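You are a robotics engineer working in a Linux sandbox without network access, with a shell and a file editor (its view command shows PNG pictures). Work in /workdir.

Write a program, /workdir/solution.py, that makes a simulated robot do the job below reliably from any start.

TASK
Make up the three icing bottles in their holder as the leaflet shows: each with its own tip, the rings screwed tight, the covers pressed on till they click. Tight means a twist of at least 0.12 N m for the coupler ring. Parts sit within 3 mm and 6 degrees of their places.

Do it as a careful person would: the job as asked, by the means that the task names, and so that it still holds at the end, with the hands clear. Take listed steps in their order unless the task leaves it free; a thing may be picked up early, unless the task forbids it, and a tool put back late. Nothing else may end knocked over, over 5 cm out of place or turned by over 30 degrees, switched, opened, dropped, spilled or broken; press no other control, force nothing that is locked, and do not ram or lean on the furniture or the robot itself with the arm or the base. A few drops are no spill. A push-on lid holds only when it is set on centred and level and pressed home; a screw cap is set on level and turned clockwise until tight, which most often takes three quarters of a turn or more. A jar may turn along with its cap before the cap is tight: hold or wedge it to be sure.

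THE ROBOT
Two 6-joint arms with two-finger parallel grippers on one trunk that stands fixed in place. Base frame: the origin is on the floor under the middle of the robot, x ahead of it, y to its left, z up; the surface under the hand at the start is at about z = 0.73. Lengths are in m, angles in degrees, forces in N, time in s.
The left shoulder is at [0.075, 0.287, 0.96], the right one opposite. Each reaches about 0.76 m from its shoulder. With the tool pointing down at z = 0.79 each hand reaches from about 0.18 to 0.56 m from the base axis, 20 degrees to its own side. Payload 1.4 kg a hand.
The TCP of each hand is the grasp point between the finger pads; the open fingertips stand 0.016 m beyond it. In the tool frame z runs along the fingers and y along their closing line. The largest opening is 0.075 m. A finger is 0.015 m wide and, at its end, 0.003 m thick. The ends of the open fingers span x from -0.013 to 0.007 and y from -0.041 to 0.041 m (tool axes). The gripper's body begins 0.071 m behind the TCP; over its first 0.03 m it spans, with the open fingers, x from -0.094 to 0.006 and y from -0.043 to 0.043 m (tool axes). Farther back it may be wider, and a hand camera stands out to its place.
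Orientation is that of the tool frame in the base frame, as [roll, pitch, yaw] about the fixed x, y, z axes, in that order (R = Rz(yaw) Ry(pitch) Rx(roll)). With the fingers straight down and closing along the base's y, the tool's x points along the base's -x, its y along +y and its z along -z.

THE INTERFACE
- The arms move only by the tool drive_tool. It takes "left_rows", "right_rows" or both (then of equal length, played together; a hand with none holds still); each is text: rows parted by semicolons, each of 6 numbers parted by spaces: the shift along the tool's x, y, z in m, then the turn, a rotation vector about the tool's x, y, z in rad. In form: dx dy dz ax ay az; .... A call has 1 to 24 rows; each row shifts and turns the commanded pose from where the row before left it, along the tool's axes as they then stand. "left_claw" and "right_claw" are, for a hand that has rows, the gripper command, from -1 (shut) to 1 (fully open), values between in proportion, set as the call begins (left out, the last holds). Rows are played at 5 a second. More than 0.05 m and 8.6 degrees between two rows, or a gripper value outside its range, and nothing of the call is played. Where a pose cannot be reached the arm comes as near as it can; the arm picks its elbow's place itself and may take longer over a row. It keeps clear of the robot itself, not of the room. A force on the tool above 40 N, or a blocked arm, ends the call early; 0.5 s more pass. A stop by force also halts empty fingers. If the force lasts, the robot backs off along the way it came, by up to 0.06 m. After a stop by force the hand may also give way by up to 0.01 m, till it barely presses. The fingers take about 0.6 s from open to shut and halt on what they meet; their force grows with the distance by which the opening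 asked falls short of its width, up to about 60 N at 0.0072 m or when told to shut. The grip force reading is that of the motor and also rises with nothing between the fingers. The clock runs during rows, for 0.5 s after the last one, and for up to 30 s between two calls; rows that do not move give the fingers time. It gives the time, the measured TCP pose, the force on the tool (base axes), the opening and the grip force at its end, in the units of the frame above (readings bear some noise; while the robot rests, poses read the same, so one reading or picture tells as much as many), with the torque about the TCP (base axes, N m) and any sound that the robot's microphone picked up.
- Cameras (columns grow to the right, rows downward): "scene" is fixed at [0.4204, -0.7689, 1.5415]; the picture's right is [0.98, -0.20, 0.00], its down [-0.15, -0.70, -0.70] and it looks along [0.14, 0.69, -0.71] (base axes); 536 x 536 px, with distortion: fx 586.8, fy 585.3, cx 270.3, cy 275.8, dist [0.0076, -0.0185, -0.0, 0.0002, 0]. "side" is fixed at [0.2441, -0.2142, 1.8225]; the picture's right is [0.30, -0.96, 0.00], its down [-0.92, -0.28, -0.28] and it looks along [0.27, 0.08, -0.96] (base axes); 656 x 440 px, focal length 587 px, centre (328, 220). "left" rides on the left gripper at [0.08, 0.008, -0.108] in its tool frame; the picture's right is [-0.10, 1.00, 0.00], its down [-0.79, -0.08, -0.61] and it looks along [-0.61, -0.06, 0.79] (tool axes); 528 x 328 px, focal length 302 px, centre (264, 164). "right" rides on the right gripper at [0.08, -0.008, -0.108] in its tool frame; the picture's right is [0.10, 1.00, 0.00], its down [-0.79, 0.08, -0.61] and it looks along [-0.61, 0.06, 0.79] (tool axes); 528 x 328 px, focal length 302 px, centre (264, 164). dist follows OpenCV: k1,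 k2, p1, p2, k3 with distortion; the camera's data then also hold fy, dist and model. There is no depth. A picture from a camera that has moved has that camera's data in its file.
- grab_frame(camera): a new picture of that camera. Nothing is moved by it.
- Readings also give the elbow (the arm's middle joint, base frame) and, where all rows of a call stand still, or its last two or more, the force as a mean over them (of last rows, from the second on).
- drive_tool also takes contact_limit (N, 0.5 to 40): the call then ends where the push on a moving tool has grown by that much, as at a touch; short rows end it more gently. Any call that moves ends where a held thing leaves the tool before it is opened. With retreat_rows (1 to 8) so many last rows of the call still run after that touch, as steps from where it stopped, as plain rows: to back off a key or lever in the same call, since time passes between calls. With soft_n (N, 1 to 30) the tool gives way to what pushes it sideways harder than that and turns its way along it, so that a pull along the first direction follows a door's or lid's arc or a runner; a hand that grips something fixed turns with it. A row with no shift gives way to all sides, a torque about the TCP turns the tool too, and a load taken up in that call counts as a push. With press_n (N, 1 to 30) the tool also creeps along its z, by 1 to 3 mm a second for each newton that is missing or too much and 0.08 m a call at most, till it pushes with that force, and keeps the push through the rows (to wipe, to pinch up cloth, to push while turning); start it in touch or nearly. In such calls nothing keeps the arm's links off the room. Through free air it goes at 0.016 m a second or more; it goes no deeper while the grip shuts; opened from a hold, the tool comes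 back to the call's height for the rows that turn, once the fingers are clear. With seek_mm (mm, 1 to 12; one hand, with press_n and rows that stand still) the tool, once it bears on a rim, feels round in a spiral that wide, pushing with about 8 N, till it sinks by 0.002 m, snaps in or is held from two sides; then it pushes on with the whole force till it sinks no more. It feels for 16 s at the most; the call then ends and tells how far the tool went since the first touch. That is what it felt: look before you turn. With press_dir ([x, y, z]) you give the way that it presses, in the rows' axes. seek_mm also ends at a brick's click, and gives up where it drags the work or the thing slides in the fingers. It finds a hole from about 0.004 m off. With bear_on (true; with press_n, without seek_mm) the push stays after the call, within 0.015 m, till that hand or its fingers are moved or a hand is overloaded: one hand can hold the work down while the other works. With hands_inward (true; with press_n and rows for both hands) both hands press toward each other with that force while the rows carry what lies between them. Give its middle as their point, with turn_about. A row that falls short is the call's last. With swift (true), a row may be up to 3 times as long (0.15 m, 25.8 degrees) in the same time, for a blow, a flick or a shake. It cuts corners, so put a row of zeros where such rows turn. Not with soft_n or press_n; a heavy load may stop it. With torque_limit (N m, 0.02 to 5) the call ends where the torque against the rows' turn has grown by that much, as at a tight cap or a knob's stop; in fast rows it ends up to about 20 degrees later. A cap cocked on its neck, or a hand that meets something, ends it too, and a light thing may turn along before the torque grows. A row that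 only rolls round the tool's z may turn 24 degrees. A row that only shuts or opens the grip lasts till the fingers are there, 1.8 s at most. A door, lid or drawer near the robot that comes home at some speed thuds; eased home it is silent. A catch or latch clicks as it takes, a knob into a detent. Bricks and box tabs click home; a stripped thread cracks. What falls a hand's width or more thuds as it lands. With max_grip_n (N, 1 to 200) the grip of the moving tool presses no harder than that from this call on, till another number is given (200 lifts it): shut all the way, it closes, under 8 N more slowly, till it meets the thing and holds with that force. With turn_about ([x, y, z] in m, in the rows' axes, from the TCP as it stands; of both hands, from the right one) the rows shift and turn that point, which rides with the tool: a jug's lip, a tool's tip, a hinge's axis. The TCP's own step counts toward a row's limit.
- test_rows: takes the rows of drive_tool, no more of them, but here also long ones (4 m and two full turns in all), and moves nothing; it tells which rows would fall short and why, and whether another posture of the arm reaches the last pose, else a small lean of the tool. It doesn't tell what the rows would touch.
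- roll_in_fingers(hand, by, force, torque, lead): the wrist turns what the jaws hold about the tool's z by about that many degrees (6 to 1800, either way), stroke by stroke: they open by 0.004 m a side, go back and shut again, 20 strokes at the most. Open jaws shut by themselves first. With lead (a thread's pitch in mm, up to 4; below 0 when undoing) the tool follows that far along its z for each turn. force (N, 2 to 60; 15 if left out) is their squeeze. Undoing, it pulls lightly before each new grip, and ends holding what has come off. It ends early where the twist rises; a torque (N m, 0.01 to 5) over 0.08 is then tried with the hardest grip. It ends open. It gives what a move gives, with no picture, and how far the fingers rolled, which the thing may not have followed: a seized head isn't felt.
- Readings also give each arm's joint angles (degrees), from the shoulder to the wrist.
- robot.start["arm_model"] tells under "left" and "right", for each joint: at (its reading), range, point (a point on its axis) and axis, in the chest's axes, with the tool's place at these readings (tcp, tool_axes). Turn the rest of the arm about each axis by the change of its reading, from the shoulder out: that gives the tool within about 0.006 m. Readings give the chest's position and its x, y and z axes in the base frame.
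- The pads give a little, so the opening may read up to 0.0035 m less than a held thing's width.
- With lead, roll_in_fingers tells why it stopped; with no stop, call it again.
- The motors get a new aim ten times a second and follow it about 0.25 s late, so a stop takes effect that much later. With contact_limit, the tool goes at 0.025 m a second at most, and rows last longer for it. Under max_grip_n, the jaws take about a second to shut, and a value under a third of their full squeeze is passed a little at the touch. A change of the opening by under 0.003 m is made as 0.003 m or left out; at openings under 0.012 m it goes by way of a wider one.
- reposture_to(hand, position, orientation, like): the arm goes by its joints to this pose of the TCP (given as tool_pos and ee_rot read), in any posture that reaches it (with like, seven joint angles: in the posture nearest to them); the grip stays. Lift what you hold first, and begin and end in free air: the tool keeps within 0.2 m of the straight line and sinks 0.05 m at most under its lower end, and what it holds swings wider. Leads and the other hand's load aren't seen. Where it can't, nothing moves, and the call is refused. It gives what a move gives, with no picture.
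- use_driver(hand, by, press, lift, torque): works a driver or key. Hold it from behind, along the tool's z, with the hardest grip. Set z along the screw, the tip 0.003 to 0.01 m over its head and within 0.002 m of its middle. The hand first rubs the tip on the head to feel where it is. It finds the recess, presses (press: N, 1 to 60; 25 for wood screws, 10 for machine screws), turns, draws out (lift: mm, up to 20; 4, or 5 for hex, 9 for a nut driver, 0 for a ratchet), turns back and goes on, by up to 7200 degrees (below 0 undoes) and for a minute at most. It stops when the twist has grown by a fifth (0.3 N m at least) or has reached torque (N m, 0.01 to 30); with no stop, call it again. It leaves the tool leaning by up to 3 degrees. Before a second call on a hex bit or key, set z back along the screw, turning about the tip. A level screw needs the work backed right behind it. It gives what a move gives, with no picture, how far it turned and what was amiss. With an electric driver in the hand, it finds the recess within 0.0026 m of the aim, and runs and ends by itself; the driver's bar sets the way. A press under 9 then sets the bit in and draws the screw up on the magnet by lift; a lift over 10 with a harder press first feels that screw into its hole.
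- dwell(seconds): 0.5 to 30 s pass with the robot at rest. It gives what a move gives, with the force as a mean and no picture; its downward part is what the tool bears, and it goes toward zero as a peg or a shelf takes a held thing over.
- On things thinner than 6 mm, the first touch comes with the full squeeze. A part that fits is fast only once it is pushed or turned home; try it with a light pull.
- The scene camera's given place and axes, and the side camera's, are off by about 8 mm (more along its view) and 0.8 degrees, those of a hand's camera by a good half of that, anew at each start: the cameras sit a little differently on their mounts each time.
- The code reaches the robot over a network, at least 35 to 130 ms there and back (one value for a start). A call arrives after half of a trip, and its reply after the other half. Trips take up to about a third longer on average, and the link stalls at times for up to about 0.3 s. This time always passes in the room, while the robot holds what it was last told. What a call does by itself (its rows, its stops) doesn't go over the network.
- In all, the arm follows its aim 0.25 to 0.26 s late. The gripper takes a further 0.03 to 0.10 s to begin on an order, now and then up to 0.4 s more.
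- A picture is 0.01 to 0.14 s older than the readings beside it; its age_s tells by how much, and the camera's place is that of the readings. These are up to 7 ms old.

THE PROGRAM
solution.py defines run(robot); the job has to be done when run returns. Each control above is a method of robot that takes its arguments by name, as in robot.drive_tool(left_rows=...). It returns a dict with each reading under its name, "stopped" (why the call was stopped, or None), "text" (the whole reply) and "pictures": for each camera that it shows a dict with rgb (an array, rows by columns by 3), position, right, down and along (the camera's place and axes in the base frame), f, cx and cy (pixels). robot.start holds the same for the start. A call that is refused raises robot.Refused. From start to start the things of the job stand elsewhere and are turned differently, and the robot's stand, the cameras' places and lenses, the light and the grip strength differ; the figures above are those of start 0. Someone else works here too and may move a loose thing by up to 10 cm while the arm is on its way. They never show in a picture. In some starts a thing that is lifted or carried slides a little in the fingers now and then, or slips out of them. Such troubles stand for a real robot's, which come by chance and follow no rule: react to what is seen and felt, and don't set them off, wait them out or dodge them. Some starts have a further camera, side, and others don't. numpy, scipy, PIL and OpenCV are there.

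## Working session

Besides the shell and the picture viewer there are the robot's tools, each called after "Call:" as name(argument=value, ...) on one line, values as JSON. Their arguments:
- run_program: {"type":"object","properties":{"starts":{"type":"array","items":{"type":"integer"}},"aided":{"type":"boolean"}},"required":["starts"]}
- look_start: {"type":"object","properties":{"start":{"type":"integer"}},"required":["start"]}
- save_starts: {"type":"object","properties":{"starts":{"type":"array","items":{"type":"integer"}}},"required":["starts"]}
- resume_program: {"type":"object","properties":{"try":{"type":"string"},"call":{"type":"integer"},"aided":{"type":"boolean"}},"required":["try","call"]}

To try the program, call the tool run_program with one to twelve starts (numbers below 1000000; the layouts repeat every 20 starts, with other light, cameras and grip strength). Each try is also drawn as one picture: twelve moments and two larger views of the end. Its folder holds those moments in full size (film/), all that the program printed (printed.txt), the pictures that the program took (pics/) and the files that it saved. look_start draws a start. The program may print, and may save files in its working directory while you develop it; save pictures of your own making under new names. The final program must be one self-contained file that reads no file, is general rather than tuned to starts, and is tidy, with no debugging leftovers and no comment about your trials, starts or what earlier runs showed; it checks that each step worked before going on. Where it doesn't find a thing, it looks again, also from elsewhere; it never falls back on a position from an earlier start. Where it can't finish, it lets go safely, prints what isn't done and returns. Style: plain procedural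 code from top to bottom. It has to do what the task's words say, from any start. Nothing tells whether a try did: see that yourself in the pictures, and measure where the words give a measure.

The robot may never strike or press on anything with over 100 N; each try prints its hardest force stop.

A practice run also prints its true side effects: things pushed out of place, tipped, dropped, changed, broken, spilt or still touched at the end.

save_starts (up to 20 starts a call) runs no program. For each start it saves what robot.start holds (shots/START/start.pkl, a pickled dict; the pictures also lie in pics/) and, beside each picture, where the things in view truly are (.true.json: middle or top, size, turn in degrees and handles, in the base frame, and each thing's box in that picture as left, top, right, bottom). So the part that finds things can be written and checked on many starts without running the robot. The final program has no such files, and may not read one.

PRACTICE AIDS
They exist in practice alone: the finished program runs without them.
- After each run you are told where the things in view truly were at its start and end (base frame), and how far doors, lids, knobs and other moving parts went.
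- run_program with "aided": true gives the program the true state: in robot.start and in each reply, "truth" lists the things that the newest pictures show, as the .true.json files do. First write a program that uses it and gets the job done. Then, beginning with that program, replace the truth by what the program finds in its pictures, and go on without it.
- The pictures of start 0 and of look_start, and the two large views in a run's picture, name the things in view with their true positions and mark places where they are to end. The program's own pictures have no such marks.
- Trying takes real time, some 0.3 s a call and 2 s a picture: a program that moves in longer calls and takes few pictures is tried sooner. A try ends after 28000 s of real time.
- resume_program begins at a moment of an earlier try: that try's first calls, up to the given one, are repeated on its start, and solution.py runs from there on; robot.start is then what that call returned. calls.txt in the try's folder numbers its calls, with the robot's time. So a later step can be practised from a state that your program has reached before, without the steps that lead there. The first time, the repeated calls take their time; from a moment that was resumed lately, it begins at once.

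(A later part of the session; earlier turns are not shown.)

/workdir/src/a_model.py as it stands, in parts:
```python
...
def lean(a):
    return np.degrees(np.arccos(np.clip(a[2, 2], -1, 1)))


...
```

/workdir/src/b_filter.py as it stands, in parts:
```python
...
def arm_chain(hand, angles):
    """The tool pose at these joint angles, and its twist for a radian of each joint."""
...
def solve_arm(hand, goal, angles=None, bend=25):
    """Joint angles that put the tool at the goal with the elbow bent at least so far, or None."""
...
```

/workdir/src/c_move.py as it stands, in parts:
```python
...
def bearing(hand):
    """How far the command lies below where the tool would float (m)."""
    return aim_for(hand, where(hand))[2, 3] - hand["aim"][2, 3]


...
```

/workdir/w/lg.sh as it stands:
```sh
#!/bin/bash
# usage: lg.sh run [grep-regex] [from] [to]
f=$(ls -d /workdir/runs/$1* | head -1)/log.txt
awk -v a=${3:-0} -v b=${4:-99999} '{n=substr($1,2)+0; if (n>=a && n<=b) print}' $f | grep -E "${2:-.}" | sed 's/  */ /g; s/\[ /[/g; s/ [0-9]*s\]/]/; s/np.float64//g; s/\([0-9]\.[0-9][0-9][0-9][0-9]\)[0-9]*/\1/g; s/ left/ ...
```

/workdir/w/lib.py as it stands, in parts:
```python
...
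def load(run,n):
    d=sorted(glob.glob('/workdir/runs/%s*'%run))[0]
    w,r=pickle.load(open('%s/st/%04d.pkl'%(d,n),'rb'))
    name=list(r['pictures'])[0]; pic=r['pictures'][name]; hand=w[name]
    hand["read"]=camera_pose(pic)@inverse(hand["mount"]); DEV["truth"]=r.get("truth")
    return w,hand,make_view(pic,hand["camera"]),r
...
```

```bash
cd /workdir && for r in 019_start0 019_start3; do ls -l --time-style=full-iso runs/$r | awk '{print $7, $9}' | sort | sed -n '2,4p;$p'; done; W=230 w/lg.sh 019_start0 'move|lower' 870 958; W=230 w/lg.sh 019_start0 'move|lower' 1030 1060;  W=230 w/lg.sh 019_start3 'move|lower' 960 975
```

```text
00:00:00.000000000 calls.txt
00:00:00.000000000 film.png
16:36:34.783490042 solution.py
17:28:42.021815348 film
00:00:00.000000000 calls.txt
00:00:00.000000000 film.png
16:36:34.598801959 solution.py
17:18:15.725788932 film
[878] lower (13) bearing 16.4 R at [533.7 -50.2 895.4] yaw 20.2 lean 149.4 miss [-1.6 -0.5 -5.4] [-0.3 0.7 -0.2] lag [-5.6 -3.7 -16.5] [-0.7 2.4 0.5] F [-1.2, -0.8, 3.6] w 19.4 g 10.3
[881] move (1) push 4 Mz 0.00 R at [532.8 -48.5 895.6] yaw 20.0 lean 149.4 miss [0.1 -0.9 0.2] [0. -0. 0.6] lag [-12.4 -7.4 -21. ] [-2. 3.9 0.6] F [-1.1, -0.7, 4.4] w 19.4 g 10.1
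[882] move (1) push 6 Mz -0.01 R at [532.7 -49. 895.1] yaw 19.9 lean 149.3 miss [0.3 -0.9 0.7] [0. 0.1 0.9] lag [-18.8 -10.7 -30.5] [-2.9 5.9 1. ] F [-0.1, -0.3, 7.0] w 19.4 g 9.9
[883] move (1) push 8 Mz 0.00 R at [532.4 -49.3 894.7] yaw 20.3 lean 149.4 miss [0.7 -0.8 1.1] [0.2 0.1 0.9] lag [-25.2 -14.2 -39.8] [-3.7 7.9 0.9] F [-1.1, 0.7, 7.8] w 19.1 g 17.2
[884] move (1) push 10 Mz -0.02 R at [532.8 -49.8 894.1] yaw 20.5 lean 149.6 miss [0.6 -0.3 1.8] [0.4 -0.1 0.8] lag [-32.3 -17.4 -48.6] [-4.6 9.7 0.9] F [-1.6, -0.7, 10.8] w 19.1 g 17.4
[885] move (1) push 12 Mz -0.01 R at [532.2 -50.4 892.9] yaw 20.5 lean 149.7 miss [1.3 0.4 3. ] [0.5 -0.3 0.8] lag [-38.9 -20.4 -56.5] [-5.5 11.4 0.9] F [-1.1, -0.5, 10.9] w 19.1 g 17.5
[926] lower (14) bearing 18.0 R at [532.7 30.7 895.2] yaw 30.0 lean 145.1 miss [-1.9 -0.7 -5.3] [-0.2 0.4 0. ] lag [-8.2 -5.6 -18.1] [-1.7 2.4 0.9] F [-3.0, -2.9, 2.9] w 20.0 g 10.9
[929] move (1) push 4 Mz 0.03 R at [531.7 31.5 896. ] yaw 29.5 lean 145.3 miss [-0.3 -0.2 0.1] [0.1 -0.2 0.7] lag [-12.9 -9. -25. ] [-2.7 3.9 0.7] F [-0.7, 0.0, 4.7] w 20.0 g 10.8
[930] move (1) push 6 Mz -0.04 R at [531.9 31.3 895.1] yaw 29.6 lean 145.2 miss [-0.6 -0.2 1. ] [0.1 -0.2 0.9] lag [-20.1 -13.7 -36.1] [-4.1 6. 1. ] F [-0.5, 0.2, 6.9] w 20.0 g 10.9
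[931] move (1) push 8 Mz -0.03 R at [531.3 31. 894.4] yaw 29.8 lean 145.3 miss [-0.3 0.1 1.8] [0.2 -0.2 1. ] lag [-26.9 -18.3 -46.9] [-5.3 7.9 1.1] F [-1.8, -1.4, 8.4] w 19.7 g 17.6
[932] move (1) push 10 Mz -0.02 R at [531.5 30.6 893.9] yaw 29.8 lean 145.4 miss [-0.4 0.6 2.3] [0.3 -0.4 1.2] lag [-34.4 -23. -57.5] [-6.6 9.8 1.3] F [-0.2, -0.7, 11.5] w 19.7 g 17.0
[933] move (1) push 12 Mz 0.00 R at [530.8 30.4 893.1] yaw 29.9 lean 145.2 miss [0.2 1.1 3.1] [0.3 -0.3 1.2] lag [-41.5 -27.9 -67.6] [-8. 12. 1.3] F [-0.7, -1.1, 12.2] w 19.7 g 18.1
[934] move (1) push 14 Mz 0.01 R at [530.5 30. 892.4] yaw 30.0 lean 145.5 miss [0.9 2. 3.8] [0.6 -0.6 1.2] lag [-48.6 -32.4 -77.2] [-9.1 13.8 1.3] F [-1.3, -1.1, 14.0] w 19.7 g 22.8
[935] move (1) push 16 Mz -0.04 R at [529.9 29.8 891.4] yaw 30.1 lean 145.6 miss [1.9 2.8 4.7] [0.9 -0.8 1.2] lag [-55.7 -37.4 -86.5] [-10.4 15.7 1.2] F [-1.2, -2.4, 15.4] w 19.7 g 23.7
[936] move (1) push 18 Mz 0.00 R at [529.9 29.4 890.6] yaw 30.2 lean 145.8 miss [2.7 3.9 5.6] [1.1 -1.2 1.1] lag [-63.6 -42.4 -95.7] [-11.6 17.5 1.2] F [-0.5, -2.2, 17.8] w 19.7 g 23.2
[938] move (2) push 20 Mz -0.03 R at [534.8 32.8 897.3] yaw 29.9 lean 144.2 miss [-1.5 1.4 -1.2] [0.4 -0.1 1.4] lag [2.7 1.4 1.2] [0.4 -0.7 0. ] F [0.3, 0.6, 1.0] w 19.7 g 29.8
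[941] move (3) push 22 Mz -0.06 R at [535. 33.4 896.5] yaw 30.8 lean 143.1 miss [-3.4 0. -0.4] [-0.3 1.3 0.6] lag [1.4 0.1 0.7] [0.2 -0.3 0. ] F [-0.1, 0.2, 1.7] w 19.7 g 30.2
[944] move (3) push 24 Mz -0.03 R at [534. 32.2 895.9] yaw 30.9 lean 143.8 miss [-4.2 0.1 0.3] [-0.3 1.7 0.2] lag [0.9 0.6 0.3] [0.2 -0.3 -0.1] F [-0.6, -1.2, 3.7] w 19.7 g 29.4
[946] move (2) push 26 Mz -0.02 R at [531.3 30.6 897. ] yaw 30.7 lean 143.8 miss [-2.8 1.2 -0.8] [-0.6 2.3 0. ] lag [2.3 1.5 1.4] [0.3 -0.5 -0. ] F [-0.2, 0.4, 0.2] w 19.4 g 35.8
[948] move (2) push 28 Mz -0.01 R at [529.6 30.9 898.6] yaw 30.4 lean 144.2 miss [-1. 1.2 -2.5] [-0.8 2.5 0.1] lag [1.9 0.9 1.2] [0.3 -0.5 0. ] F [0.4, -0.4, 0.5] w 19.4 g 36.0
[950] move (2) push 30 Mz -0.03 R at [529.8 28.5 898.3] yaw 30.1 lean 144.9 miss [-0.3 3.8 -2.1] [-0.7 2.3 0.2] lag [2.6 1.4 1.8] [0.4 -0.7 -0. ] F [0.4, 0.4, 0.7] w 19.4 g 35.9
[952] move (2) push 32 Mz 0.00 R at [528.8 28.8 897.4] yaw 30.0 lean 145.1 miss [1.5 4.9 -1.3] [-0.6 2.2 0.4] lag [4.1 2.2 3. ] [0.7 -1. -0. ] F [0.2, 0.2, 0.1] w 19.4 g 35.2
[955] move (3) push 34 Mz -0.01 R at [534.4 31.3 894.6] yaw 30.0 lean 145.3 miss [-2.8 3.6 1.5] [-0.4 2.1 0.4] lag [1.2 0.3 0.4] [0.1 -0.4 -0.1] F [-1.6, 0.5, 1.7] w 19.4 g 35.3
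[1036] lower (19) bearing 16.7 R at [534.8 110.6 891.5] yaw 39.7 lean 134.8 miss [-2.6 -0.5 -4.3] [-0.6 0.5 0.3] lag [-2.6 -2.8 -16.8] [-1.8 1.5 -0.4] F [-4.6, -3.7, 4.7] w 20.0 g 9.0
[1039] move (1) push 4 Mz -0.02 R at [532.3 110.9 892.2] yaw 40.2 lean 134.5 miss [1.1 0.5 0.6] [-0.2 0.1 -0.2] lag [-12.8 -11.7 -32.3] [-4.2 4.6 -0.1] F [0.5, 1.1, 5.4] w 20.0 g 9.4
[1040] move (1) push 6 Mz -0.01 R at [531.3 111.2 891.5] yaw 40.5 lean 134.7 miss [2.7 0.4 1.2] [-0.2 -0. -0.6] lag [-18.9 -18.4 -47.2] [-6.2 6.8 -0.5] F [0.0, 0.1, 8.2] w 19.7 g 16.4
[1042] move (2) push 8 Mz -0.01 R at [534.8 113. 895.4] yaw 40.2 lean 133.7 miss [0.2 -1.3 -2.7] [-0.9 0.7 -0.5] lag [2.2 2.1 2.8] [0.6 -0.7 0. ] F [0.1, -0.5, -0.5] w 19.7 g 16.4
[1044] move (2) push 10 Mz -0.01 R at [535.1 111.9 896.3] yaw 39.9 lean 134.4 miss [-0.8 -1. -3.5] [-0.4 0.8 -0.2] lag [2.1 1.9 1.9] [0.6 -0.6 -0. ] F [-0.8, -0.3, -1.3] w 19.7 g 17.5
[1046] move (2) push 12 Mz 0.01 R at [535. 111.9 895.7] yaw 39.8 lean 134.2 miss [-1.5 -1.3 -3. ] [-0.5 1.2 -0. ] lag [3.2 2.4 3.3] [0.7 -1. -0.1] F [0.7, 0.1, -0.4] w 19.7 g 22.9
[1048] move (2) push 14 Mz 0.00 R at [534.5 110.8 895.5] yaw 39.8 lean 134.0 miss [-1.8 -0.5 -2.8] [-0.8 1.4 0.1] lag [2.1 2. 2.7] [0.6 -0.7 -0. ] F [0.1, 0.4, -1.2] w 19.7 g 23.0
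[1050] move (2) push 16 Mz 0.03 R at [533. 110.7 895.8] yaw 39.8 lean 134.1 miss [-0.9 0. -3. ] [-1. 1.6 0.2] lag [2.3 2. 2.7] [0.6 -0.8 0. ] F [0.6, 0.2, 0.4] w 19.7 g 23.2
[1052] move (2) push 18 Mz -0.02 R at [531.9 109.4 896.3] yaw 39.8 lean 134.7 miss [0.4 1.6 -3.6] [-0.7 1.5 0.3] lag [2.6 2.4 3. ] [0.7 -0.8 -0. ] F [0.4, 0.2, -0.5] w 19.7 g 22.9
[1054] move (2) push 20 Mz -0.02 R at [530.7 108.5 896.4] yaw 39.9 lean 134.8 miss [2.4 3.5 -3.7] [-0.6 1.5 0.3] lag [3.2 2.6 3.3] [0.8 -1. -0.1] F [0.2, 0.8, 0.0] w 19.7 g 29.5
[1057] move (3) push 22 Mz 0.02 R at [534.1 111.4 892.9] yaw 39.6 lean 135.2 miss [0.3 2. -0.2] [-0.3 1.2 0.6] lag [0.8 0.2 0.6] [0.1 -0.2 0. ] F [-1.3, -1.8, 0.8] w 19.7 g 29.7
[961] lower (15) bearing 18.9 R at [518.8 113.3 892.6] yaw 39.9 lean 134.4 miss [-1.9 -1.2 -4.9] [-0.5 0.5 0.1] lag [-6.1 -3.6 -19.1] [-1.8 1.9 -0.1] F [-2.2, -1.8, 2.8] w 20.3 g 9.2
[964] move (1) push 4 Mz 0.00 R at [517.3 112. 893. ] yaw 39.9 lean 134.4 miss [-0.2 1.4 0.6] [-0. -0.1 -0. ] lag [-14.2 -11.1 -31.9] [-4. 4.4 0.1] F [-0.7, -0.8, 3.1] w 20.3 g 9.1
[965] move (1) push 6 Mz 0.02 R at [516.4 112.2 891.9] yaw 40.0 lean 134.5 miss [0.6 2. 1.7] [0. -0.3 -0.2] lag [-21. -17.5 -46.2] [-6. 6.5 -0. ] F [-0.6, -0.4, 5.6] w 20.0 g 15.3
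[966] move (1) push 8 Mz 0.01 R at [516.3 111.8 891.1] yaw 40.0 lean 134.4 miss [1.1 3. 2.5] [0. -0.3 -0.2] lag [-28.5 -23.7 -60.2] [-8.1 8.7 -0.1] F [0.8, -0.5, 6.9] w 20.0 g 15.7
[967] move (1) push 10 Mz 0.01 R at [515.3 113. 890.7] yaw 40.2 lean 134.7 miss [2.6 2.6 2.8] [0.1 -0.6 -0.5] lag [-35.4 -31.8 -74.1] [-10.1 10.6 -0.3] F [1.3, 2.5, 10.0] w 20.0 g 16.1
[968] move (1) push 12 Mz 0.01 R at [515. 111.4 888.9] yaw 40.0 lean 135.0 miss [3.7 4.4 4.7] [0.5 -1. -0.4] lag [-43.1 -37.9 -86. ] [-11.8 12.6 -0.2] F [0.8, 0.6, 11.6] w 19.7 g 20.8
[970] move (2) push 14 Mz 0.02 R at [518. 114. 893.4] yaw 39.9 lean 134.2 miss [1.8 2.9 0.1] [0.3 -0.5 -0.4] lag [0.4 0.4 0.8] [0.1 -0.1 0. ] F [-0.5, -0.4, -0.8] w 19.7 g 20.8
```

```bash
cd /workdir && W=200 w/lg.sh 019_start0 'est|settle' 860 881;  W=200 w/lg.sh 019_start0 'est|settle' 905 929; W=200 w/lg.sh 019_start0 'est|settle' 1000 1039; echo; W=230 w/lg.sh 019_start3 'move|lower' 850 922; sed -n '936,941p' runs/019_start0/calls.txt | cut -c1-250
```

```text
[865] settle (9) R at [531.7 -50.6 912.6] yaw 20.2 lean 150.1 miss [0.3 -0.1 0.4] [0.1 0.1 -0.2] lag [2. -0.2 5.3] [0.4 -0.5 0.7] F [1.2, 0.4, -0.5] w 19.4 g 10.7
[879] c3 est [532.6 -46.7 885.4] lean 1.0 true-est [-0.6 0.7 0.6] yaw -146.0 tilt 1
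[880] c3 est [532.8 -46.6 885.1] lean 0.8 true-est [0.2 0.6 0.9] yaw -146.0 tilt 1
[905] c1 est [531.2 32.7 912.8] lean 0.5 true-est [1.8 1.3 -0.8] yaw -151.0 tilt 1
[908] c1 est [532.1 33.7 909.2] lean 0.5 true-est [1.9 1.3 -0.2] yaw -151.0 tilt 1
[909] c1 est [533.4 34.6 908.4] lean 0.5 true-est [0.6 0.4 0.6] yaw -151.0 tilt 1
[912] settle (3) R at [530.9 30. 911. ] yaw 30.2 lean 145.5 miss [-0.1 -0.1 1.9] [-0.1 0. -0.2] lag [-0.8 0.6 8.1] [0.4 -0.5 1.1] F [-2.4, -1.4, -1.7] w 20.0 g 10.7
[927] c1 est [532.3 36.3 885.9] lean 0.4 true-est [0.7 0.7 0.1] yaw -150.0 tilt 0
[928] c1 est [532.5 36.4 885.7] lean 0.3 true-est [0.5 0.6 0.3] yaw -150.0 tilt 0
[1003] c2 est [529.1 115.5 884.4] lean 3.6 true-est [2.9 -0.5 5.6] yaw -140.0 tilt 1
[1004] c2 est [530. 116.4 889.3] lean 1.4 true-est [2. -1.4 0.7] yaw -140.0 tilt 1
[1006] c2 est [521.2 109.8 881.3] lean 4.6 true-est [-1.2 -0.8 1.7] yaw -141.0 tilt 6
[1007] c2 est [519.9 108.5 881.8] lean 5.0 true-est [0.1 0.5 1.2] yaw -141.0 tilt 6
[1017] settle (10) R at [532.9 110.6 912.3] yaw 40.2 lean 135.3 miss [-0.7 -0.5 -2.1] [-0.3 0.1 -0.2] lag [8.9 6.6 19.1] [2.3 -3.1 -0.7] F [-0.9, 0.2, 1.3] w 20.0 g 9.5
[1037] c2 est [533.1 118.8 885.4] lean 0.6 true-est [0.9 1.2 0.6] yaw -140.0 tilt 1
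[1038] c2 est [533.3 119. 885.3] lean 0.6 true-est [0.7 1. 0.7] yaw -140.0 tilt 1

[857] lower (13) bearing 16.9 R at [519.7 -46.2 895.1] yaw 20.1 lean 155.3 miss [-1.2 -0.9 -5.1] [-0.2 0.6 -0.1] lag [-5.8 -1.6 -17.1] [-0.7 2.1 -0.5] F [-0.8, -0.6, 3.4] w 20.0 g 9.2
[860] move (1) push 4 Mz 0.00 R at [519.5 -46.8 896.2] yaw 20.8 lean 155.2 miss [-0.4 0.3 0.2] [0. 0. -0.3] lag [-10.5 -5.1 -18.7] [-1.7 3.3 -0.2] F [0.7, -0.1, 4.9] w 20.0 g 8.7
[861] move (1) push 6 Mz 0.00 R at [519.5 -47.1 895.7] yaw 20.6 lean 155.3 miss [-0.5 0.7 0.7] [0.1 -0.1 -0.3] lag [-16. -7.5 -27. ] [-2.5 4.8 -0.2] F [0.9, 0.4, 7.3] w 19.7 g 14.8
[862] move (1) push 8 Mz 0.01 R at [519.1 -47. 894.9] yaw 20.6 lean 155.5 miss [-0.3 0.9 1.5] [0.2 -0.3 -0.3] lag [-21.3 -10.3 -35. ] [-3.3 6.3 -0.2] F [0.0, -0.1, 8.8] w 19.7 g 15.2
[863] move (1) push 10 Mz 0.02 R at [518.5 -47.8 893.9] yaw 20.6 lean 155.6 miss [0.3 2. 2.5] [0.1 -0.6 -0.3] lag [-26.5 -12.4 -42.5] [-4.3 7.7 -0.2] F [-3.7, -2.0, 8.9] w 19.7 g 16.0
[864] move (1) push 12 Mz 0.02 R at [518.1 -46.6 893.8] yaw 20.7 lean 155.3 miss [1. 1.3 2.6] [-0.1 -0.5 -0.5] lag [-31.8 -16.3 -50.9] [-5.4 9.4 -0.3] F [-0.5, -1.0, 11.2] w 19.7 g 20.8
[865] move (1) push 14 Mz 0.02 R at [517.8 -47. 893.3] yaw 20.5 lean 155.7 miss [1.9 1.8 3.1] [0.2 -0.9 -0.4] lag [-37. -19. -58.5] [-6. 10.7 -0.2] F [-1.9, -1.3, 13.3] w 19.7 g 21.5
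[866] move (1) push 16 Mz 0.02 R at [517. -47. 891.9] yaw 20.5 lean 155.7 miss [3.3 2. 4.5] [0.2 -1.2 -0.5] lag [-42.1 -22.4 -65.2] [-7. 12.2 -0.2] F [-0.1, -0.3, 15.3] w 19.7 g 27.1
[910] lower (13) bearing 16.4 R at [517.3 32.7 894.3] yaw 30.3 lean 144.6 miss [-1.6 -1.6 -5.2] [-0.6 0.9 -0.3] lag [-6.4 -3.1 -16.7] [-1.6 2.3 -0.4] F [0.2, 0.5, 5.1] w 20.0 g 12.4
[913] move (1) push 4 Mz 0.02 R at [516.8 31.7 894.6] yaw 30.4 lean 144.7 miss [-0.6 0.9 0.5] [0.1 -0.1 -0.2] lag [-13.5 -8.4 -24.4] [-2.7 3.9 -0.1] F [-0.6, 0.2, 3.3] w 20.0 g 12.1
[914] move (1) push 6 Mz 0.00 R at [516.6 31.6 893.8] yaw 30.4 lean 144.7 miss [-0.7 1.4 1.3] [0.2 -0.1 -0.3] lag [-20.4 -12.8 -35.2] [-4.1 5.9 -0.2] F [-0.4, 0.0, 5.4] w 20.0 g 12.2
[915] move (1) push 8 Mz -0.02 R at [516.4 31.3 893. ] yaw 30.3 lean 144.6 miss [-0.6 2.2 2.1] [0.2 -0. -0.3] lag [-27.6 -17.2 -45.7] [-5.6 8. -0.1] F [0.5, -0.4, 8.5] w 20.0 g 15.7
[916] move (1) push 10 Mz -0.03 R at [514.4 32.2 892.2] yaw 30.3 lean 145.1 miss [1.3 2. 2.9] [0.4 -0.5 -0.3] lag [-33. -22.9 -55.7] [-6.8 9.5 -0.1] F [-2.1, -1.2, 8.1] w 20.0 g 16.1
[917] move (1) push 12 Mz 0.00 R at [515. 30.9 891.3] yaw 30.2 lean 145.3 miss [1.6 3.5 3.8] [0.7 -0.9 -0.2] lag [-40.5 -27. -65.6] [-8.1 11.2 -0. ] F [-0.6, -1.3, 10.6] w 19.7 g 21.2
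[918] move (1) push 14 Mz 0.00 R at [514.2 30.3 890.6] yaw 30.2 lean 145.1 miss [3. 4.9 4.5] [0.8 -1. -0.2] lag [-47.3 -31.6 -75.4] [-9.5 13.2 0.1] F [-0.3, 0.6, 13.2] w 19.7 g 21.2
[919] move (1) push 16 Mz 0.01 R at [513.4 31.2 889.4] yaw 30.3 lean 145.2 miss [4.8 5.1 5.7] [0.9 -1.3 -0.3] lag [-53.9 -37.6 -84.4] [-11. 15. -0.] F [0.7, -0.3, 16.0] w 19.7 g 26.6
936 1537.0 s drive_tool
937 1539.5 s drive_tool
938 1540.6 s dwell
939 1546.0 s drive_tool
940 1551.1 s drive_tool
941 1552.2 s dwell
```

```bash
cd /workdir && cat w/crop.py; cat w/cat.py; ls runs/019_start0/ov | sed -n '150,400p' | tr '\n' ' ' | cut -c1-1500; du -sh runs/019_start0; df -h /workdir | tail -1
```

```text
exec(open('/workdir/w/lib.py').read())
# usage: crop.py run name half scale calls...
run,name,half,k=sys.argv[1],sys.argv[2],int(sys.argv[3]),float(sys.argv[4]); ims=[]
for n in sys.argv[5:]:
    w,h,v,r=load(run,int(n)); t=w[name]; u=project(v,where(v["camera"]),carry(where(t),UP*BALLS[t["kind"]][0]/1000))
    im=r['pictures'][h["name"]]['rgb']; im=cv2.getRectSubPix(im,(2*half,2*half),(float(round(u[0]))+.5,float(round(u[1]))+.5))[::-1,::-1,::-1]
    im=cv2.resize(np.ascontiguousarray(im),None,fx=k,fy=k,interpolation=cv2.INTER_CUBIC); cv2.putText(im,n+h["name"][0],(3,14),0,.5,(0,255,0),1); ims.append(im)
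c=max(1,int(1500//(2*half*k)))
while len(ims)>c and len(ims)%c: ims.append(ims[0]*0)
cv2.imwrite('/workdir/w/m.png',np.vstack([np.hstack(ims[i:i+c]) for i in range(0,len(ims),c)]))
import sys,cv2,numpy as np,glob
# usage: cat.py run cols scale prefix...
d=glob.glob('/workdir/runs/%s*'%sys.argv[1])[0]; cols=int(sys.argv[2]); s=float(sys.argv[3])
ims=[]
for p in sys.argv[4:]:
    f=sorted(glob.glob('%s/ov/%04d*'%(d,int(p))))[0]; im=cv2.imread(f); im=cv2.resize(im,None,fx=s,fy=s,interpolation=cv2.INTER_AREA)
    cv2.putText(im,f.split('/')[-1][:-4],(4,14),0,.5,(0,255,0),1); ims.append(im)
while len(ims)%cols: ims.append(ims[0]*0)
cv2.imwrite('/workdir/w/m.png',np.vstack([np.hstack(ims[i:i+cols]) for i in range(0,len(ims),cols)]))
0879_r_put.jpg 0880_l_put.jpg 0889_r_sits_right.jpg 0890_l_sits_right.jpg 0895_r_take.jpg 0897_r_take.jpg 0903_r_take.jpg 0905_r_put.jpg 0908_r_put.jpg 0909_l_put.jpg 0927_r_put.jpg 0928_l_put.jpg 0959_r_sits_right.jpg 0960_l_sits_right.jpg 0965_r_take.jpg 0967_r_take.jpg 0974_r_take.jpg 0976_r_put.jpg 0979_r_put.jpg 0980_l_put.jpg 1003_r_put.jpg 1004_l_put.jpg 1006_r_put.jpg 1007_l_put.jpg 1037_r_put.jpg 1038_l_put.jpg 1061_r_sits_right.jpg 1062_l_sits_right.jpg 
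186M	runs/019_start0
/dev/vda        252G  2.7G   79G   4% /
```

```bash
cd /workdir && W=230 w/lg.sh 019_start0 '^[^R]*$|settle|lower|look' 960 1037 | grep -v "stops so far"; python3 w/cat.py 019_start0 3 0.48 979 980 1003 1004 1006 1007
```

```text
[960] look sits_right L [-0. -0. 0.7] [-0. -0.1 0. ] ho:62 bo:79 r1:60 r3:53 c1:89 c2:90 c3:90 yb:73 bt:79 gb:49 st:53 gt:49 0.7s
[960] c1 est [532.5 35.6 884.8] lean 0.5 true-est [-0.5 0.4 0.2] yaw -150.0 tilt 0
[960] sits_right (2) cover 1 True [0.8 0.6 -0.8] [-0.2 0.2 -0. ]
[962] plan_carry (0) cover 2 ('right', np.int64(45), np.int64(0), np.int64(40))
[965] look take R [-0.1 0.5 0.7] [0. -0.1 0. ] ho:68 bo:74 r1:60 c2:88 yb:73 0.4s
[965] c2 est [447.1 -285.5 747.7] lean 0.0 true-est [-0.1 0.5 0.3] yaw 180.0 tilt 0
[967] look take R [-0.3 0.7 0.9] [0.1 0.1 -0. ] ho:73 bo:86 r1:74 c2:89 yb:75 0.5s
[967] c2 est [446.7 -285.5 747.7] lean 0.0 true-est [0.3 0.5 0.3] yaw 180.0 tilt 0
[971] settle (3) R at [442.6 -285.2 754.8] yaw -0.2 lean 134.8 miss [0.2 -0.1 0.4] [-0.1 0.2 0.2] lag [17.6 12.5 -1.7] [2.2 -3.2 -0.3] F [-0.9, -1.0, -0.7] w 41.5 g 0.1
[972] set_jaws (1) R at [442.9 -285.2 754.4] yaw -0.1 lean 134.8 lag [17.3 12.5 -1.3] [2.1 -3.2 -0.3] F [0.1, -0.5, -1.1] w 20.0 g 12.4
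[974] look take R [-0.3 1.4 -0. ] [0.1 -0. 0.2] ho:74 bo:84 r1:81 c2:86 yb:77 0.5s
[974] c2 est [428.8 -296.1 761.4] lean 3.9 true-est [0.2 1.1 0.6] yaw -180.0 tilt 4
[976] look put R [-1.2 -1.4 -0.5] [-0.2 0.1 0.1] ho:78 bo:83 r2:77 r3:41 c1:93 c2:93 st:36 pb:67 gt:77 0.6s
[976] c2 est [520.2 105.5 895.9] lean 4.1 true-est [1.8 1.5 -0.9] yaw -140.0 tilt 5
[977] watch (1) [436.8 215.3 982.2] yaw -39.6 lean 130.0
[979] look put R [-0.7 -0.3 -0.2] [-0. 0.1 0.1] ho:60 bo:84 r2:79 r3:65 c1:94 c2:94 st:42 pb:68 gt:74 0.6s
[979] c2 est [520.3 106.9 892.5] lean 4.0 true-est [1.7 2.1 0.5] yaw -140.0 tilt 5
[980] look put L [0. -0.9 0.1] [-0.1 -0.1 0.4] ho:56 bo:84 r1:57 r2:74 r3:56 c1:91 c2:88 c3:86 yb:78 bt:82 gb:72 st:67 pb:69 gt:38 1.0s
[980] c2 est [521.1 107.7 892.1] lean 3.9 true-est [0.9 1.3 0.9] yaw -140.0 tilt 5
[984] settle (4) R at [530.6 109.2 908.2] yaw 40.0 lean 135.9 miss [0.4 -0. 2.4] [0.3 -0.2 -0. ] lag [13.1 10.5 24.3] [3.4 -4.4 -0.2] F [0.6, -0.5, 0.9] w 20.0 g 9.2
[1002] lower (18) bearing 16.8 R at [531.1 108.7 895.6] yaw 40.0 lean 135.4 miss [-0.1 0.5 -8. ] [-0.1 0.1 0. ] lag [13.1 15.7 -16.9] [2.4 -2.4 0.4] F [-6.0, -6.9, 8.7] w 20.0 g 9.4
[1003] look put R [-2.5 -1.3 -2.5] [-3.4 1.6 1.3] bo:8 r2:60 r3:2 c1:88 c2:95 st:46 pb:54 gt:53 ho:9 1.0s
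[1003] c2 est [529.1 115.5 884.4] lean 3.6 true-est [2.9 -0.5 5.6] yaw -140.0 tilt 1
[1004] look put L [0.1 -0.1 0.3] [-0.1 -0.1 0.1] ho:54 bo:84 r1:59 r2:17 r3:57 c1:89 c2:91 c3:88 yb:78 bt:90 gb:63 st:51 pb:19 gt:10 2.7s
[1004] c2 est [530. 116.4 889.3] lean 1.4 true-est [2. -1.4 0.7] yaw -140.0 tilt 1
[1006] look put R [1.2 0.9 0.4] [2.3 -0.5 -1.3] ho:70 bo:65 r2:58 r3:74 c1:93 c2:95 st:71 pb:44 gt:52 1.1s
[1006] c2 est [521.2 109.8 881.3] lean 4.6 true-est [-1.2 -0.8 1.7] yaw -141.0 tilt 6
[1007] look put L [0.4 -0.2 0.2] [-0. -0.1 0.2] ho:54 bo:83 r1:58 r2:56 r3:60 c1:91 c2:83 c3:88 yb:78 bt:78 gb:70 st:64 pb:71 gt:27 2.5s
[1007] c2 est [519.9 108.5 881.8] lean 5.0 true-est [0.1 0.5 1.2] yaw -141.0 tilt 6
[1017] settle (10) R at [532.9 110.6 912.3] yaw 40.2 lean 135.3 miss [-0.7 -0.5 -2.1] [-0.3 0.1 -0.2] lag [8.9 6.6 19.1] [2.3 -3.1 -0.7] F [-0.9, 0.2, 1.3] w 20.0 g 9.5
[1036] lower (19) bearing 16.7 R at [534.8 110.6 891.5] yaw 39.7 lean 134.8 miss [-2.6 -0.5 -4.3] [-0.6 0.5 0.3] lag [-2.6 -2.8 -16.8] [-1.8 1.5 -0.4] F [-4.6, -3.7, 4.7] w 20.0 g 9.0
[1037] look put R [-1.4 0.8 1.2] [0.2 0. 0.3] bo:80 r2:79 r3:61 c1:93 c2:96 st:73 pb:65 gt:82 0.9s
[1037] c2 est [533.1 118.8 885.4] lean 0.6 true-est [0.9 1.2 0.6] yaw -140.0 tilt 1
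```

View /workdir/w/m.png

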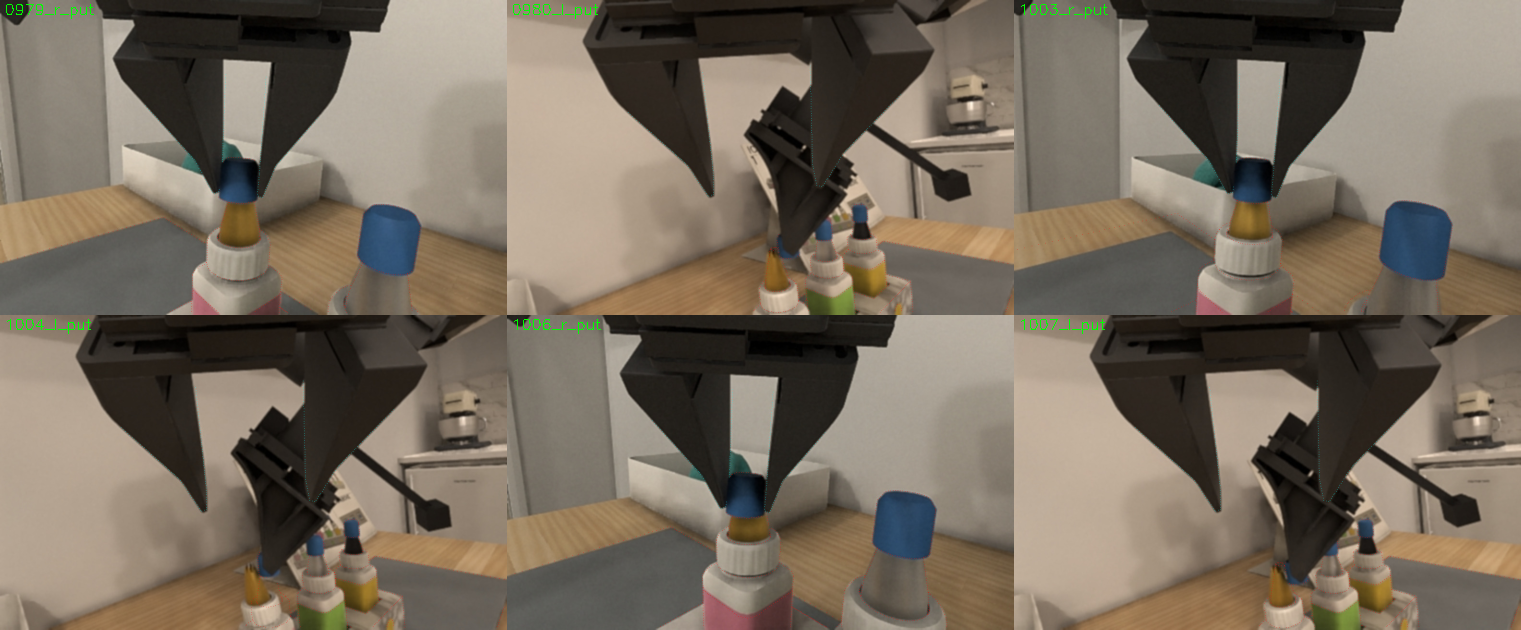

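```bash
cd /workdir && cat w/lib.py; cat > w/t13.py <<'E'
exec(open('/workdir/w/lib.py').read())
import glob,pickle
for run in sys.argv[1:]:
    d=glob.glob('/workdir/runs/%s*'%run)[0]
    print(run)
    last={}
    for f in sorted(glob.glob(d+'/ov/*.jpg')):
        n=int(f.split('/')[-1][:4]); tag=f.split('/')[-1][7:-4]
        pre,r=pickle.load(open(d+'/st/%04d.pkl'%n,'rb'))
        h=pre['left' if f.split('/')[-1][5]=='l' else 'right']
        if tag=='screw_down' or (h['held'] and h['held']['kind']=='bottle') or bearing(h)>0.012: continue
        key=tuple(h['angles'].round(0))
        if last.get(h['name'])==key: continue
        last[h['name']]=key
        a=solve_arm(h,h['aim'],h['angles'])
        if a is None: continue
        T,J=arm_chain(h,h['angles'])
        if h['name']=='right' and n%2==0 or h['name']=='left' and n%4==0: print(n,h['name'][0],tag[:8],'tilt %2.0f'%(180-lean(T)),'lag',np.round(a-h['angles'],1),'Jz',np.round(J[2]*100).astype(int))
E
python3 w/t13.py 019_start0 019_start3 | cut -c1-140
```

```text
import sys,glob,pickle,copy
src="".join(open('/workdir/src/'+f).read() for f in ("a_model.py","b_filter.py","c_move.py","d_look.py","d_plan.py","e_work.py","dev.py"))
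exec(src)
def load(run,n):
    d=sorted(glob.glob('/workdir/runs/%s*'%run))[0]
    w,r=pickle.load(open('%s/st/%04d.pkl'%(d,n),'rb'))
    name=list(r['pictures'])[0]; pic=r['pictures'][name]; hand=w[name]
    hand["read"]=camera_pose(pic)@inverse(hand["mount"]); DEV["truth"]=r.get("truth")
    return w,hand,make_view(pic,hand["camera"]),r
def free(w,hand,mm_=6,deg=2):
    s=hand["slots"][-6:]; w["doubt"][s,s]+=spread(mm_,deg)
class Fake:
    def __init__(s): s.reply=None
    def grab_frame(s,camera): return s.reply
def step(world,f):
    """put the recorded readings and picture of file f into world; gives the hand"""
    w,r=pickle.load(open(f,'rb')); rep={}
    for n in HANDS:
        h=w[n]; rep[n+"_tool_pos"]=h["read"][:3,3]; rep[n+"_ee_rot"]=Rotation.from_matrix(h["read"][:3,:3]).as_euler("xyz",degrees=True)
        rep[n+"_joint angles"]=np.insert(h["angles"],2,0); rep[n+"_width"]=h["width"]; rep[n+"_ft_force"]=h["force"]; rep[n+"_moment"]=np.zeros(3)
    rep["text"]=""; world.setdefault("clicks",0)
    take_readings(world,rep); world["robot"]=Fake(); world["robot"].reply=r; DEV["truth"]=r.get("truth")
    return world[list(r["pictures"])[0]]
def json_truth():
    T = [("marble bottle holder", .532, .035, -90), ("bottle board", .522, .035, -90), ("pink icing bottle", .582, .335, -84), ("green icing bottle", .542, .235, -99), ("yellow icing bottle", .472, .335, -76),
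         ("gold piping tip", .597, -.15, -90), ("black piping tip", .522, -.15, -90), ("silver piping tip", .447, -.15, -90)] + [(n, x, y, -90) for n, y in (("coupler ring", -.22), ("tip cover", -.285)) for x in (.447, .522, .597)]
    return [dict(name=n, centre=[x, y, 0], yaw=a, foot_top_z=[.73 if "board" in n else .738]) for n, x, y, a in T]

def add_things(world):
    names = ["board", "holder"] + [f"{kind} {number}" for kind in ("ring", "cover") for number in "123"]
    for colour, (finish, _) in LEAFLET.items(): names += [colour + " bottle", finish + " tip"]
    for name in names:
        kind = next(word for word in name.split() if word in BALLS)
        world[name] = add_frame(world, np.zeros(6), kind=kind, name=name, known=False, parent=None, link=pose((0.5, 0, TABLE)))
    return names
def short(n): return "".join(x[0] for x in n.split()) if " " in n else n[:2]
019_start0
16 l look_for tilt 17 lag [-0.   0.   0.3 -0.5 -0.3 -0.2] Jz [  0 -28 -28  -3   0   0]
42 r put tilt 50 lag [ 0.1  0.   0.3  0.  -0.1 -0.2] Jz [  0 -43 -27  -2 -10   0]
80 l take tilt 22 lag [ 0.1  0.3 -0.1 -0.1  0.6  0.5] Jz [  0 -47 -29  -5   0   0]
124 l sits_rig tilt 23 lag [ 0.1 -0.7  0.8 -0.3  0.4  0.3] Jz [  0 -51 -30  -4   1   0]
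132 l take tilt 18 lag [ 0.   0.3  0.9 -1.   0.3  0.1] Jz [  0 -51 -28  -3   0   0]
184 r take tilt 23 lag [-0.  -0.4 -0.3  0.1  0.  -0.1] Jz [  0 -46 -26  -5   0   0]
186 r put tilt 23 lag [ 0.1  0.3 -0.5  0.2 -0.2 -0. ] Jz [  0 -51 -31  -5   0   0]
248 r put tilt 49 lag [ 0.1  0.5 -0.7 -0.1  0.  -0.3] Jz [  0 -42 -38 -14  -3   0]
252 l sits_rig tilt 27 lag [-0.1 -0.2  0.2  0.3  0.   0. ] Jz [  0 -50 -32  -7   0   0]
258 r take tilt 44 lag [ 0.1  0.5 -1.   0.6  0.4  0. ] Jz [  0 -53 -34 -13   0   0]
262 r look_for tilt 25 lag [ 0.1  0.7 -1.   0.3  0.1  0.1] Jz [  0 -44 -28  -3  -3   0]
266 r take tilt 45 lag [ 0.3  0.2 -0.2  0.2 -0.2 -0.2] Jz [  0 -46 -27  -5  -8   0]
268 r take tilt 45 lag [ 0.2  0.3  0.1 -0.4 -0.1 -0. ] Jz [  0 -46 -26  -5  -8   0]
280 r put tilt 44 lag [ 0.1  0.6 -0.2 -0.4  0.4  0.3] Jz [  0 -60 -38 -13   1   0]
318 r put tilt 23 lag [ 0.4  0.2  0.2 -0.6  0.5  0.3] Jz [  0 -51 -31  -6   0   0]
354 r sits_rig tilt 24 lag [ 0.2 -0.6  0.1  0.2  0.1  0.2] Jz [  0 -49 -31  -6   0   0]
676 l take tilt 43 lag [ 0.3  1.2 -1.2  0.4 -0.3  0.4] Jz [  0 -62 -37 -13   0   0]
688 l put tilt 44 lag [ 0.2  0.8  0.3 -0.6 -0.4  0.3] Jz [  0 -48 -37 -14   0   0]
850 r take tilt 28 lag [-0.1  0.  -1.6  1.  -0.1 -0.7] Jz [  0 -51 -30  -8   0   0]
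852 r put tilt 28 lag [-0.1  0.   0.1 -0.1 -0.1 -0.5] Jz [  0 -51 -33  -7   0   0]
856 l put tilt 48 lag [ 1.   0.8  0.4 -2.  -0.3  1.7] Jz [  0 -45 -35  -9  -6   0]
908 r put tilt 33 lag [ 0.  -0.5  1.5 -1.3 -0.5 -0.9] Jz [  0 -55 -34  -9   0   0]
928 l put tilt 48 lag [ 1.   0.5  0.8 -1.5 -0.5  1.8] Jz [  0 -42 -32  -7  -8   0]
960 l sits_rig tilt 48 lag [ 1.   0.4  0.9 -1.5 -0.5  1.8] Jz [  0 -42 -32  -7  -8   0]
974 r take tilt 40 lag [ 1.2  2.6 -0.9 -5.6 -0.3  2.3] Jz [  0 -34 -23 -12   0   0]
976 r put tilt 40 lag [ 0.  -0.3 -0.9 -2.5  0.3 -0.5] Jz [  0 -59 -37 -12   0   0]
980 l put tilt 48 lag [ 1.6  0.8  0.5 -1.3 -0.1  2. ] Jz [  0 -36 -37 -13  -4   0]
1006 r put tilt 39 lag [ 0.  -0.4 -2.  -1.8  0.3  0.1] Jz [  0 -59 -37 -12   0   0]
019_start3
16 l look_for tilt 22 lag [-0.1 -0.1  0.4 -0.  -0.3  0.2] Jz [  0 -29 -30  -5   0   0]
42 r put tilt 49 lag [ 0.1  0.5 -0.2  0.  -0.2 -0.2] Jz [  0 -42 -28  -4  -9   0]
176 r take tilt 21 lag [-0.1 -0.1 -0.8  0.4 -0.1  0.3] Jz [  0 -46 -26  -4   1   0]
178 r put tilt 22 lag [-0.1  0.1  0.6 -0.4  0.2  0. ] Jz [  0 -51 -30  -5   1   0]
202 r sits_rig tilt 22 lag [ 0.3 -0.7 -0.1  0.3  0.1  0.3] Jz [  0 -49 -30  -5   1   0]
208 l take tilt 33 lag [ 0.2  1.4 -2.   1.2  0.   0.3] Jz [  0 -57 -34  -9   0   0]
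220 l put tilt 31 lag [-0.2  0.1  0.   0.1 -0.4 -0.2] Jz [  0 -52 -34  -8   0   0]
254 r take tilt 45 lag [ 0.1 -0.3 -0.6  0.1  0.1  0.2] Jz [  0 -53 -33 -14   1   0]
256 r put tilt 45 lag [-0.   0.5 -0.2 -0.4  0.3  0.1] Jz [  0 -60 -39 -13   2   0]
260 l put tilt 51 lag [ 0.5  0.4 -0.3 -0.2 -0.1  0.1] Jz [  0 -37 -34 -10  -7   0]
284 r sits_rig tilt 45 lag [-0.  -0.6 -0.1 -0.5  0.2  0.1] Jz [  0 -57 -38 -14   2   0]
290 r take tilt 26 lag [ 0.3  0.6 -0.8  0.4  0.6  0.8] Jz [  0 -52 -31  -7   0   0]
292 r take tilt 26 lag [ 0.2 -0.1  0.7 -0.8  0.6  0.6] Jz [  0 -52 -30  -7   0   0]
302 r put tilt 26 lag [-0.  -0.  -0.1 -0.3  0.5  0.4] Jz [  0 -51 -32  -7   1   0]
486 r take tilt 36 lag [-0.  -0.4  0.6 -0.6  0.   0.2] Jz [  0 -44 -30 -10   0   0]
488 r take tilt 36 lag [ 0.1 -0.2  0.5 -0.3  0.1  0.1] Jz [  0 -45 -28 -11   0   0]
498 r put tilt 36 lag [ 0.5 -0.8  1.  -0.8  0.8  0.4] Jz [  0 -56 -35 -10   2   0]
668 l take tilt 43 lag [ 0.1  0.9 -1.   1.  -0.3 -0. ] Jz [  0 -63 -38 -13   0   0]
822 r take tilt 26 lag [ 0.4 -0.5  0.6 -0.1  0.4  0.7] Jz [  0 -51 -31  -7   0   0]
824 r take tilt 26 lag [ 0.3  0.2 -0.1 -0.2  0.4  0.6] Jz [  0 -51 -29  -7   0   0]
834 r put tilt 25 lag [ 0.4  0.2 -0.3 -0.4  0.7  0.4] Jz [  0 -51 -31  -6   1   0]
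870 r sits_rig tilt 25 lag [ 0.2 -0.7 -0.4  0.4  0.1  0.2] Jz [  0 -49 -31  -6   1   0]
876 r take tilt 36 lag [-0.   0.1  0.  -0.7  0.3  0.3] Jz [  0 -43 -30 -10   1   0]
878 r take tilt 36 lag [ 0.3 -0.   0.1 -0.2  0.4  0.3] Jz [  0 -44 -28 -10   1   0]
888 r put tilt 35 lag [ 0.4 -0.1  0.1 -0.6  0.4  0.2] Jz [  0 -55 -36 -10   1   0]
942 r put tilt 45 lag [ 0.3 -0.5  0.7 -1.   0.4  0.1] Jz [  0 -61 -39 -14   0   0]
974 r sits_rig tilt 45 lag [-0.1 -1.1  0.5 -1.   0.  -0.2] Jz [  0 -57 -39 -14   0   0]
```

```bash
cd /workdir && W=200 w/lg.sh 019_start0 'settle|move|plan_str' 717 840 | sed 's/miss.*lag/lag/' | cut -c1-150 | head -60
```

```text
[720] plan_strokes (0) L 20 30..-70
[726] settle (1) L at [535.4 114.4 866.2] yaw 30.0 lean 159.7 lag [-1.8 -2. -6.2] [-0.6 0.7 -0.2] F [-0.6, 0.7, 0.8] w 50.8 g 0.1
[728] move (1) push 2 Mz 0.05 L at [537.7 124.8 862.9] yaw -69.7 lean 160.3 lag [-3.5 0.6 -5.7] [0.1 1.4 -0.2] F [-1.1, -0.2, 0.6] w 35.4 g 16.0
[735] settle (3) L at [534.2 114.1 864.4] yaw 30.1 lean 160.0 lag [-2.4 -4.6 -6.1] [-0.4 0.5 -0.4] F [-1.1, -0.3, 0.1] w 52.5 g 0.1
[737] move (1) push 2 Mz 0.07 L at [537.6 124.5 860.6] yaw -69.6 lean 160.6 lag [-3.8 -1. -4.9] [-0.1 1.2 -0.3] F [5.4, -1.9, 1.6] w 36.0 g 16.6
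[743] settle (2) L at [535.3 114.1 864.5] yaw 30.3 lean 159.9 lag [-2.6 -4.5 -6.4] [-0.4 0.7 -0.1] F [-5.8, 2.3, -0.5] w 52.2 g 0.2
[745] move (1) push 2 Mz 0.04 L at [538.1 124.3 861.3] yaw -69.8 lean 160.4 lag [-4.3 -1. -6.1] [0. 1.4 -0.1] F [1.3, -0.7, 1.4] w 36.8 g 15.1
[751] settle (2) L at [534.2 113.6 861.9] yaw 29.8 lean 159.9 lag [-2.1 -4. -6.9] [-0.2 0.9 0.3] F [-0.5, 0.2, 1.4] w 51.9 g 0.1
[753] move (1) push 2 Mz 0.03 L at [537.8 125.2 857.3] yaw -69.7 lean 160.6 lag [-3.9 -1.5 -3.2] [-0.1 1.3 -0.3] F [-0.6, -0.1, -0.4] w 36.8 g 15.6
[765] settle (8) L at [534.5 113.5 862.3] yaw 29.9 lean 159.8 lag [-0.8 -6.2 0.5] [-0.6 0.3 0. ] F [-4.8, 1.3, -0.9] w 51.6 g 0.1
[767] move (1) push 2 Mz 0.03 L at [537.5 125.7 864.7] yaw -69.8 lean 160.2 lag [-3.5 -2.2 -11.3] [0.3 1.6 -0.2] F [-1.5, 0.0, 1.2] w 35.4 g 9.3
[774] settle (3) L at [535.1 114.7 861.2] yaw 29.9 lean 159.9 lag [-2.7 -7. -6.7] [-0.4 0.9 0.3] F [-1.9, 0.9, -0.4] w 52.2 g 0.0
[776] move (1) push 2 Mz 0.07 L at [538.3 125.2 856.3] yaw -69.8 lean 160.4 lag [-4.4 -1.6 -3.7] [0.1 1.3 -0.2] F [-1.0, 0.1, 1.0] w 36.2 g 11.6
[783] settle (3) L at [535. 114.2 860.2] yaw 30.1 lean 159.8 lag [-3.4 -7. -7.1] [-0.2 1.2 -0.1] F [-1.7, 0.7, -0.1] w 52.2 g 0.1
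[785] move (1) push 2 Mz 0.05 L at [538.1 124.1 858.4] yaw -69.7 lean 159.8 lag [-4. -0.2 -6.8] [0.6 1.8 -0.2] F [-2.1, -0.3, 1.0] w 36.8 g 16.8
[791] settle (2) L at [534.3 114.8 859. ] yaw 30.1 lean 159.8 lag [-2.5 -7.4 -5.2] [-0.4 0.8 0. ] F [0.4, 0.4, 0.3] w 51.6 g 0.0
[793] move (1) push 2 Mz 0.05 L at [538.6 124.5 857.8] yaw -70.2 lean 160.1 lag [-4.6 -0.9 -6.9] [0.4 1.5 0.2] F [-1.1, 0.1, -0.1] w 36.8 g 15.8
[799] settle (2) L at [534.7 114.7 859.2] yaw 29.9 lean 159.9 lag [-2.9 -8.7 -6.7] [-0.4 0.9 0.1] F [-5.7, 2.7, -1.3] w 51.6 g 0.2
[801] move (1) push 2 Mz 0.06 L at [539. 124.8 856.3] yaw -70.4 lean 160.1 lag [-4.9 -0.9 -6.4] [0.4 1.4 0.4] F [4.9, -2.1, -0.3] w 36.0 g 13.0
[808] settle (3) L at [534.7 114.6 857.7] yaw 30.0 lean 160.0 lag [-3.8 -10.3 -6.6] [-0.9 0.9 0.2] F [-1.5, 0.4, -0.2] w 51.9 g 0.0
[810] move (1) push 2 Mz 0.03 L at [538. 126.2 853.7] yaw -70.2 lean 160.3 lag [-3.8 -2.7 -4.7] [0.4 1.3 0.2] F [-1.0, -0.4, 1.1] w 35.7 g 9.4
[817] settle (3) L at [535.3 114.8 857.4] yaw 29.9 lean 159.9 lag [-3.9 -10.6 -7.1] [-0.6 1.1 0.5] F [-2.7, 2.6, -0.9] w 51.6 g 0.0
[819] move (1) push 2 Mz 0.17 L at [538.1 126.6 854.9] yaw -69.1 lean 160.5 lag [-3.6 -3.2 -6.7] [0.3 0.9 -0.9] F [-0.7, -1.4, 0.3] w 36.8 g 16.3
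[826] settle (3) L at [535.4 114.3 857.7] yaw 30.0 lean 159.7 lag [-5. -11.4 -7.1] [-0.6 1.4 0.3] F [3.6, -1.7, 0.1] w 51.9 g 0.0
[828] move (1) push 1 Mz 0.05 L at [535.8 117.5 856.9] yaw 29.9 lean 159.6 lag [-2.9 -3.1 -5. ] [-0. 1. 0.1] F [0.8, -1.8, 0.7] w 35.1 g 34.2
[829] move (1) push 1 Mz 0.04 L at [535.9 117.8 856.8] yaw 28.7 lean 159.9 lag [-3. -3.2 -4.8] [0. 0.8 0.1] F [1.0, -1.3, 1.3] w 35.1 g 34.0
[830] move (1) push 1 Mz 0.00 L at [535.3 118.7 856.7] yaw 27.2 lean 159.9 lag [-2.5 -4. -4.8] [0.1 0.7 0.2] F [-0.3, -0.5, 0.6] w 35.1 g 34.1
[831] move (1) push 1 Mz 0.05 L at [535. 118.7 856.8] yaw 26.3 lean 159.9 lag [-2.4 -3.9 -4.8] [0.2 0.8 -0. ] F [1.0, -1.4, 0.7] w 35.1 g 34.2
[832] move (1) push 1 Mz 0.16 L at [535.2 118.8 856.7] yaw 25.4 lean 159.9 lag [-2.6 -3.8 -4.8] [0.2 0.9 -0.5] F [0.9, -0.7, 1.2] w 35.1 g 34.6
[833] move (1) push 1 Mz 0.37 L at [535. 118.9 856.7] yaw 25.1 lean 159.8 lag [-2.5 -3.8 -4.7] [0.3 1. -1.3] F [0.9, -1.7, 1.4] w 35.1 g 34.1
[834] move (1) push 1 Mz 0.51 L at [535.1 118.8 856.7] yaw 24.9 lean 159.8 lag [-2.7 -3.6 -4.7] [0.1 1. -2.4] F [0.2, -1.6, 0.2] w 35.1 g 34.5
```

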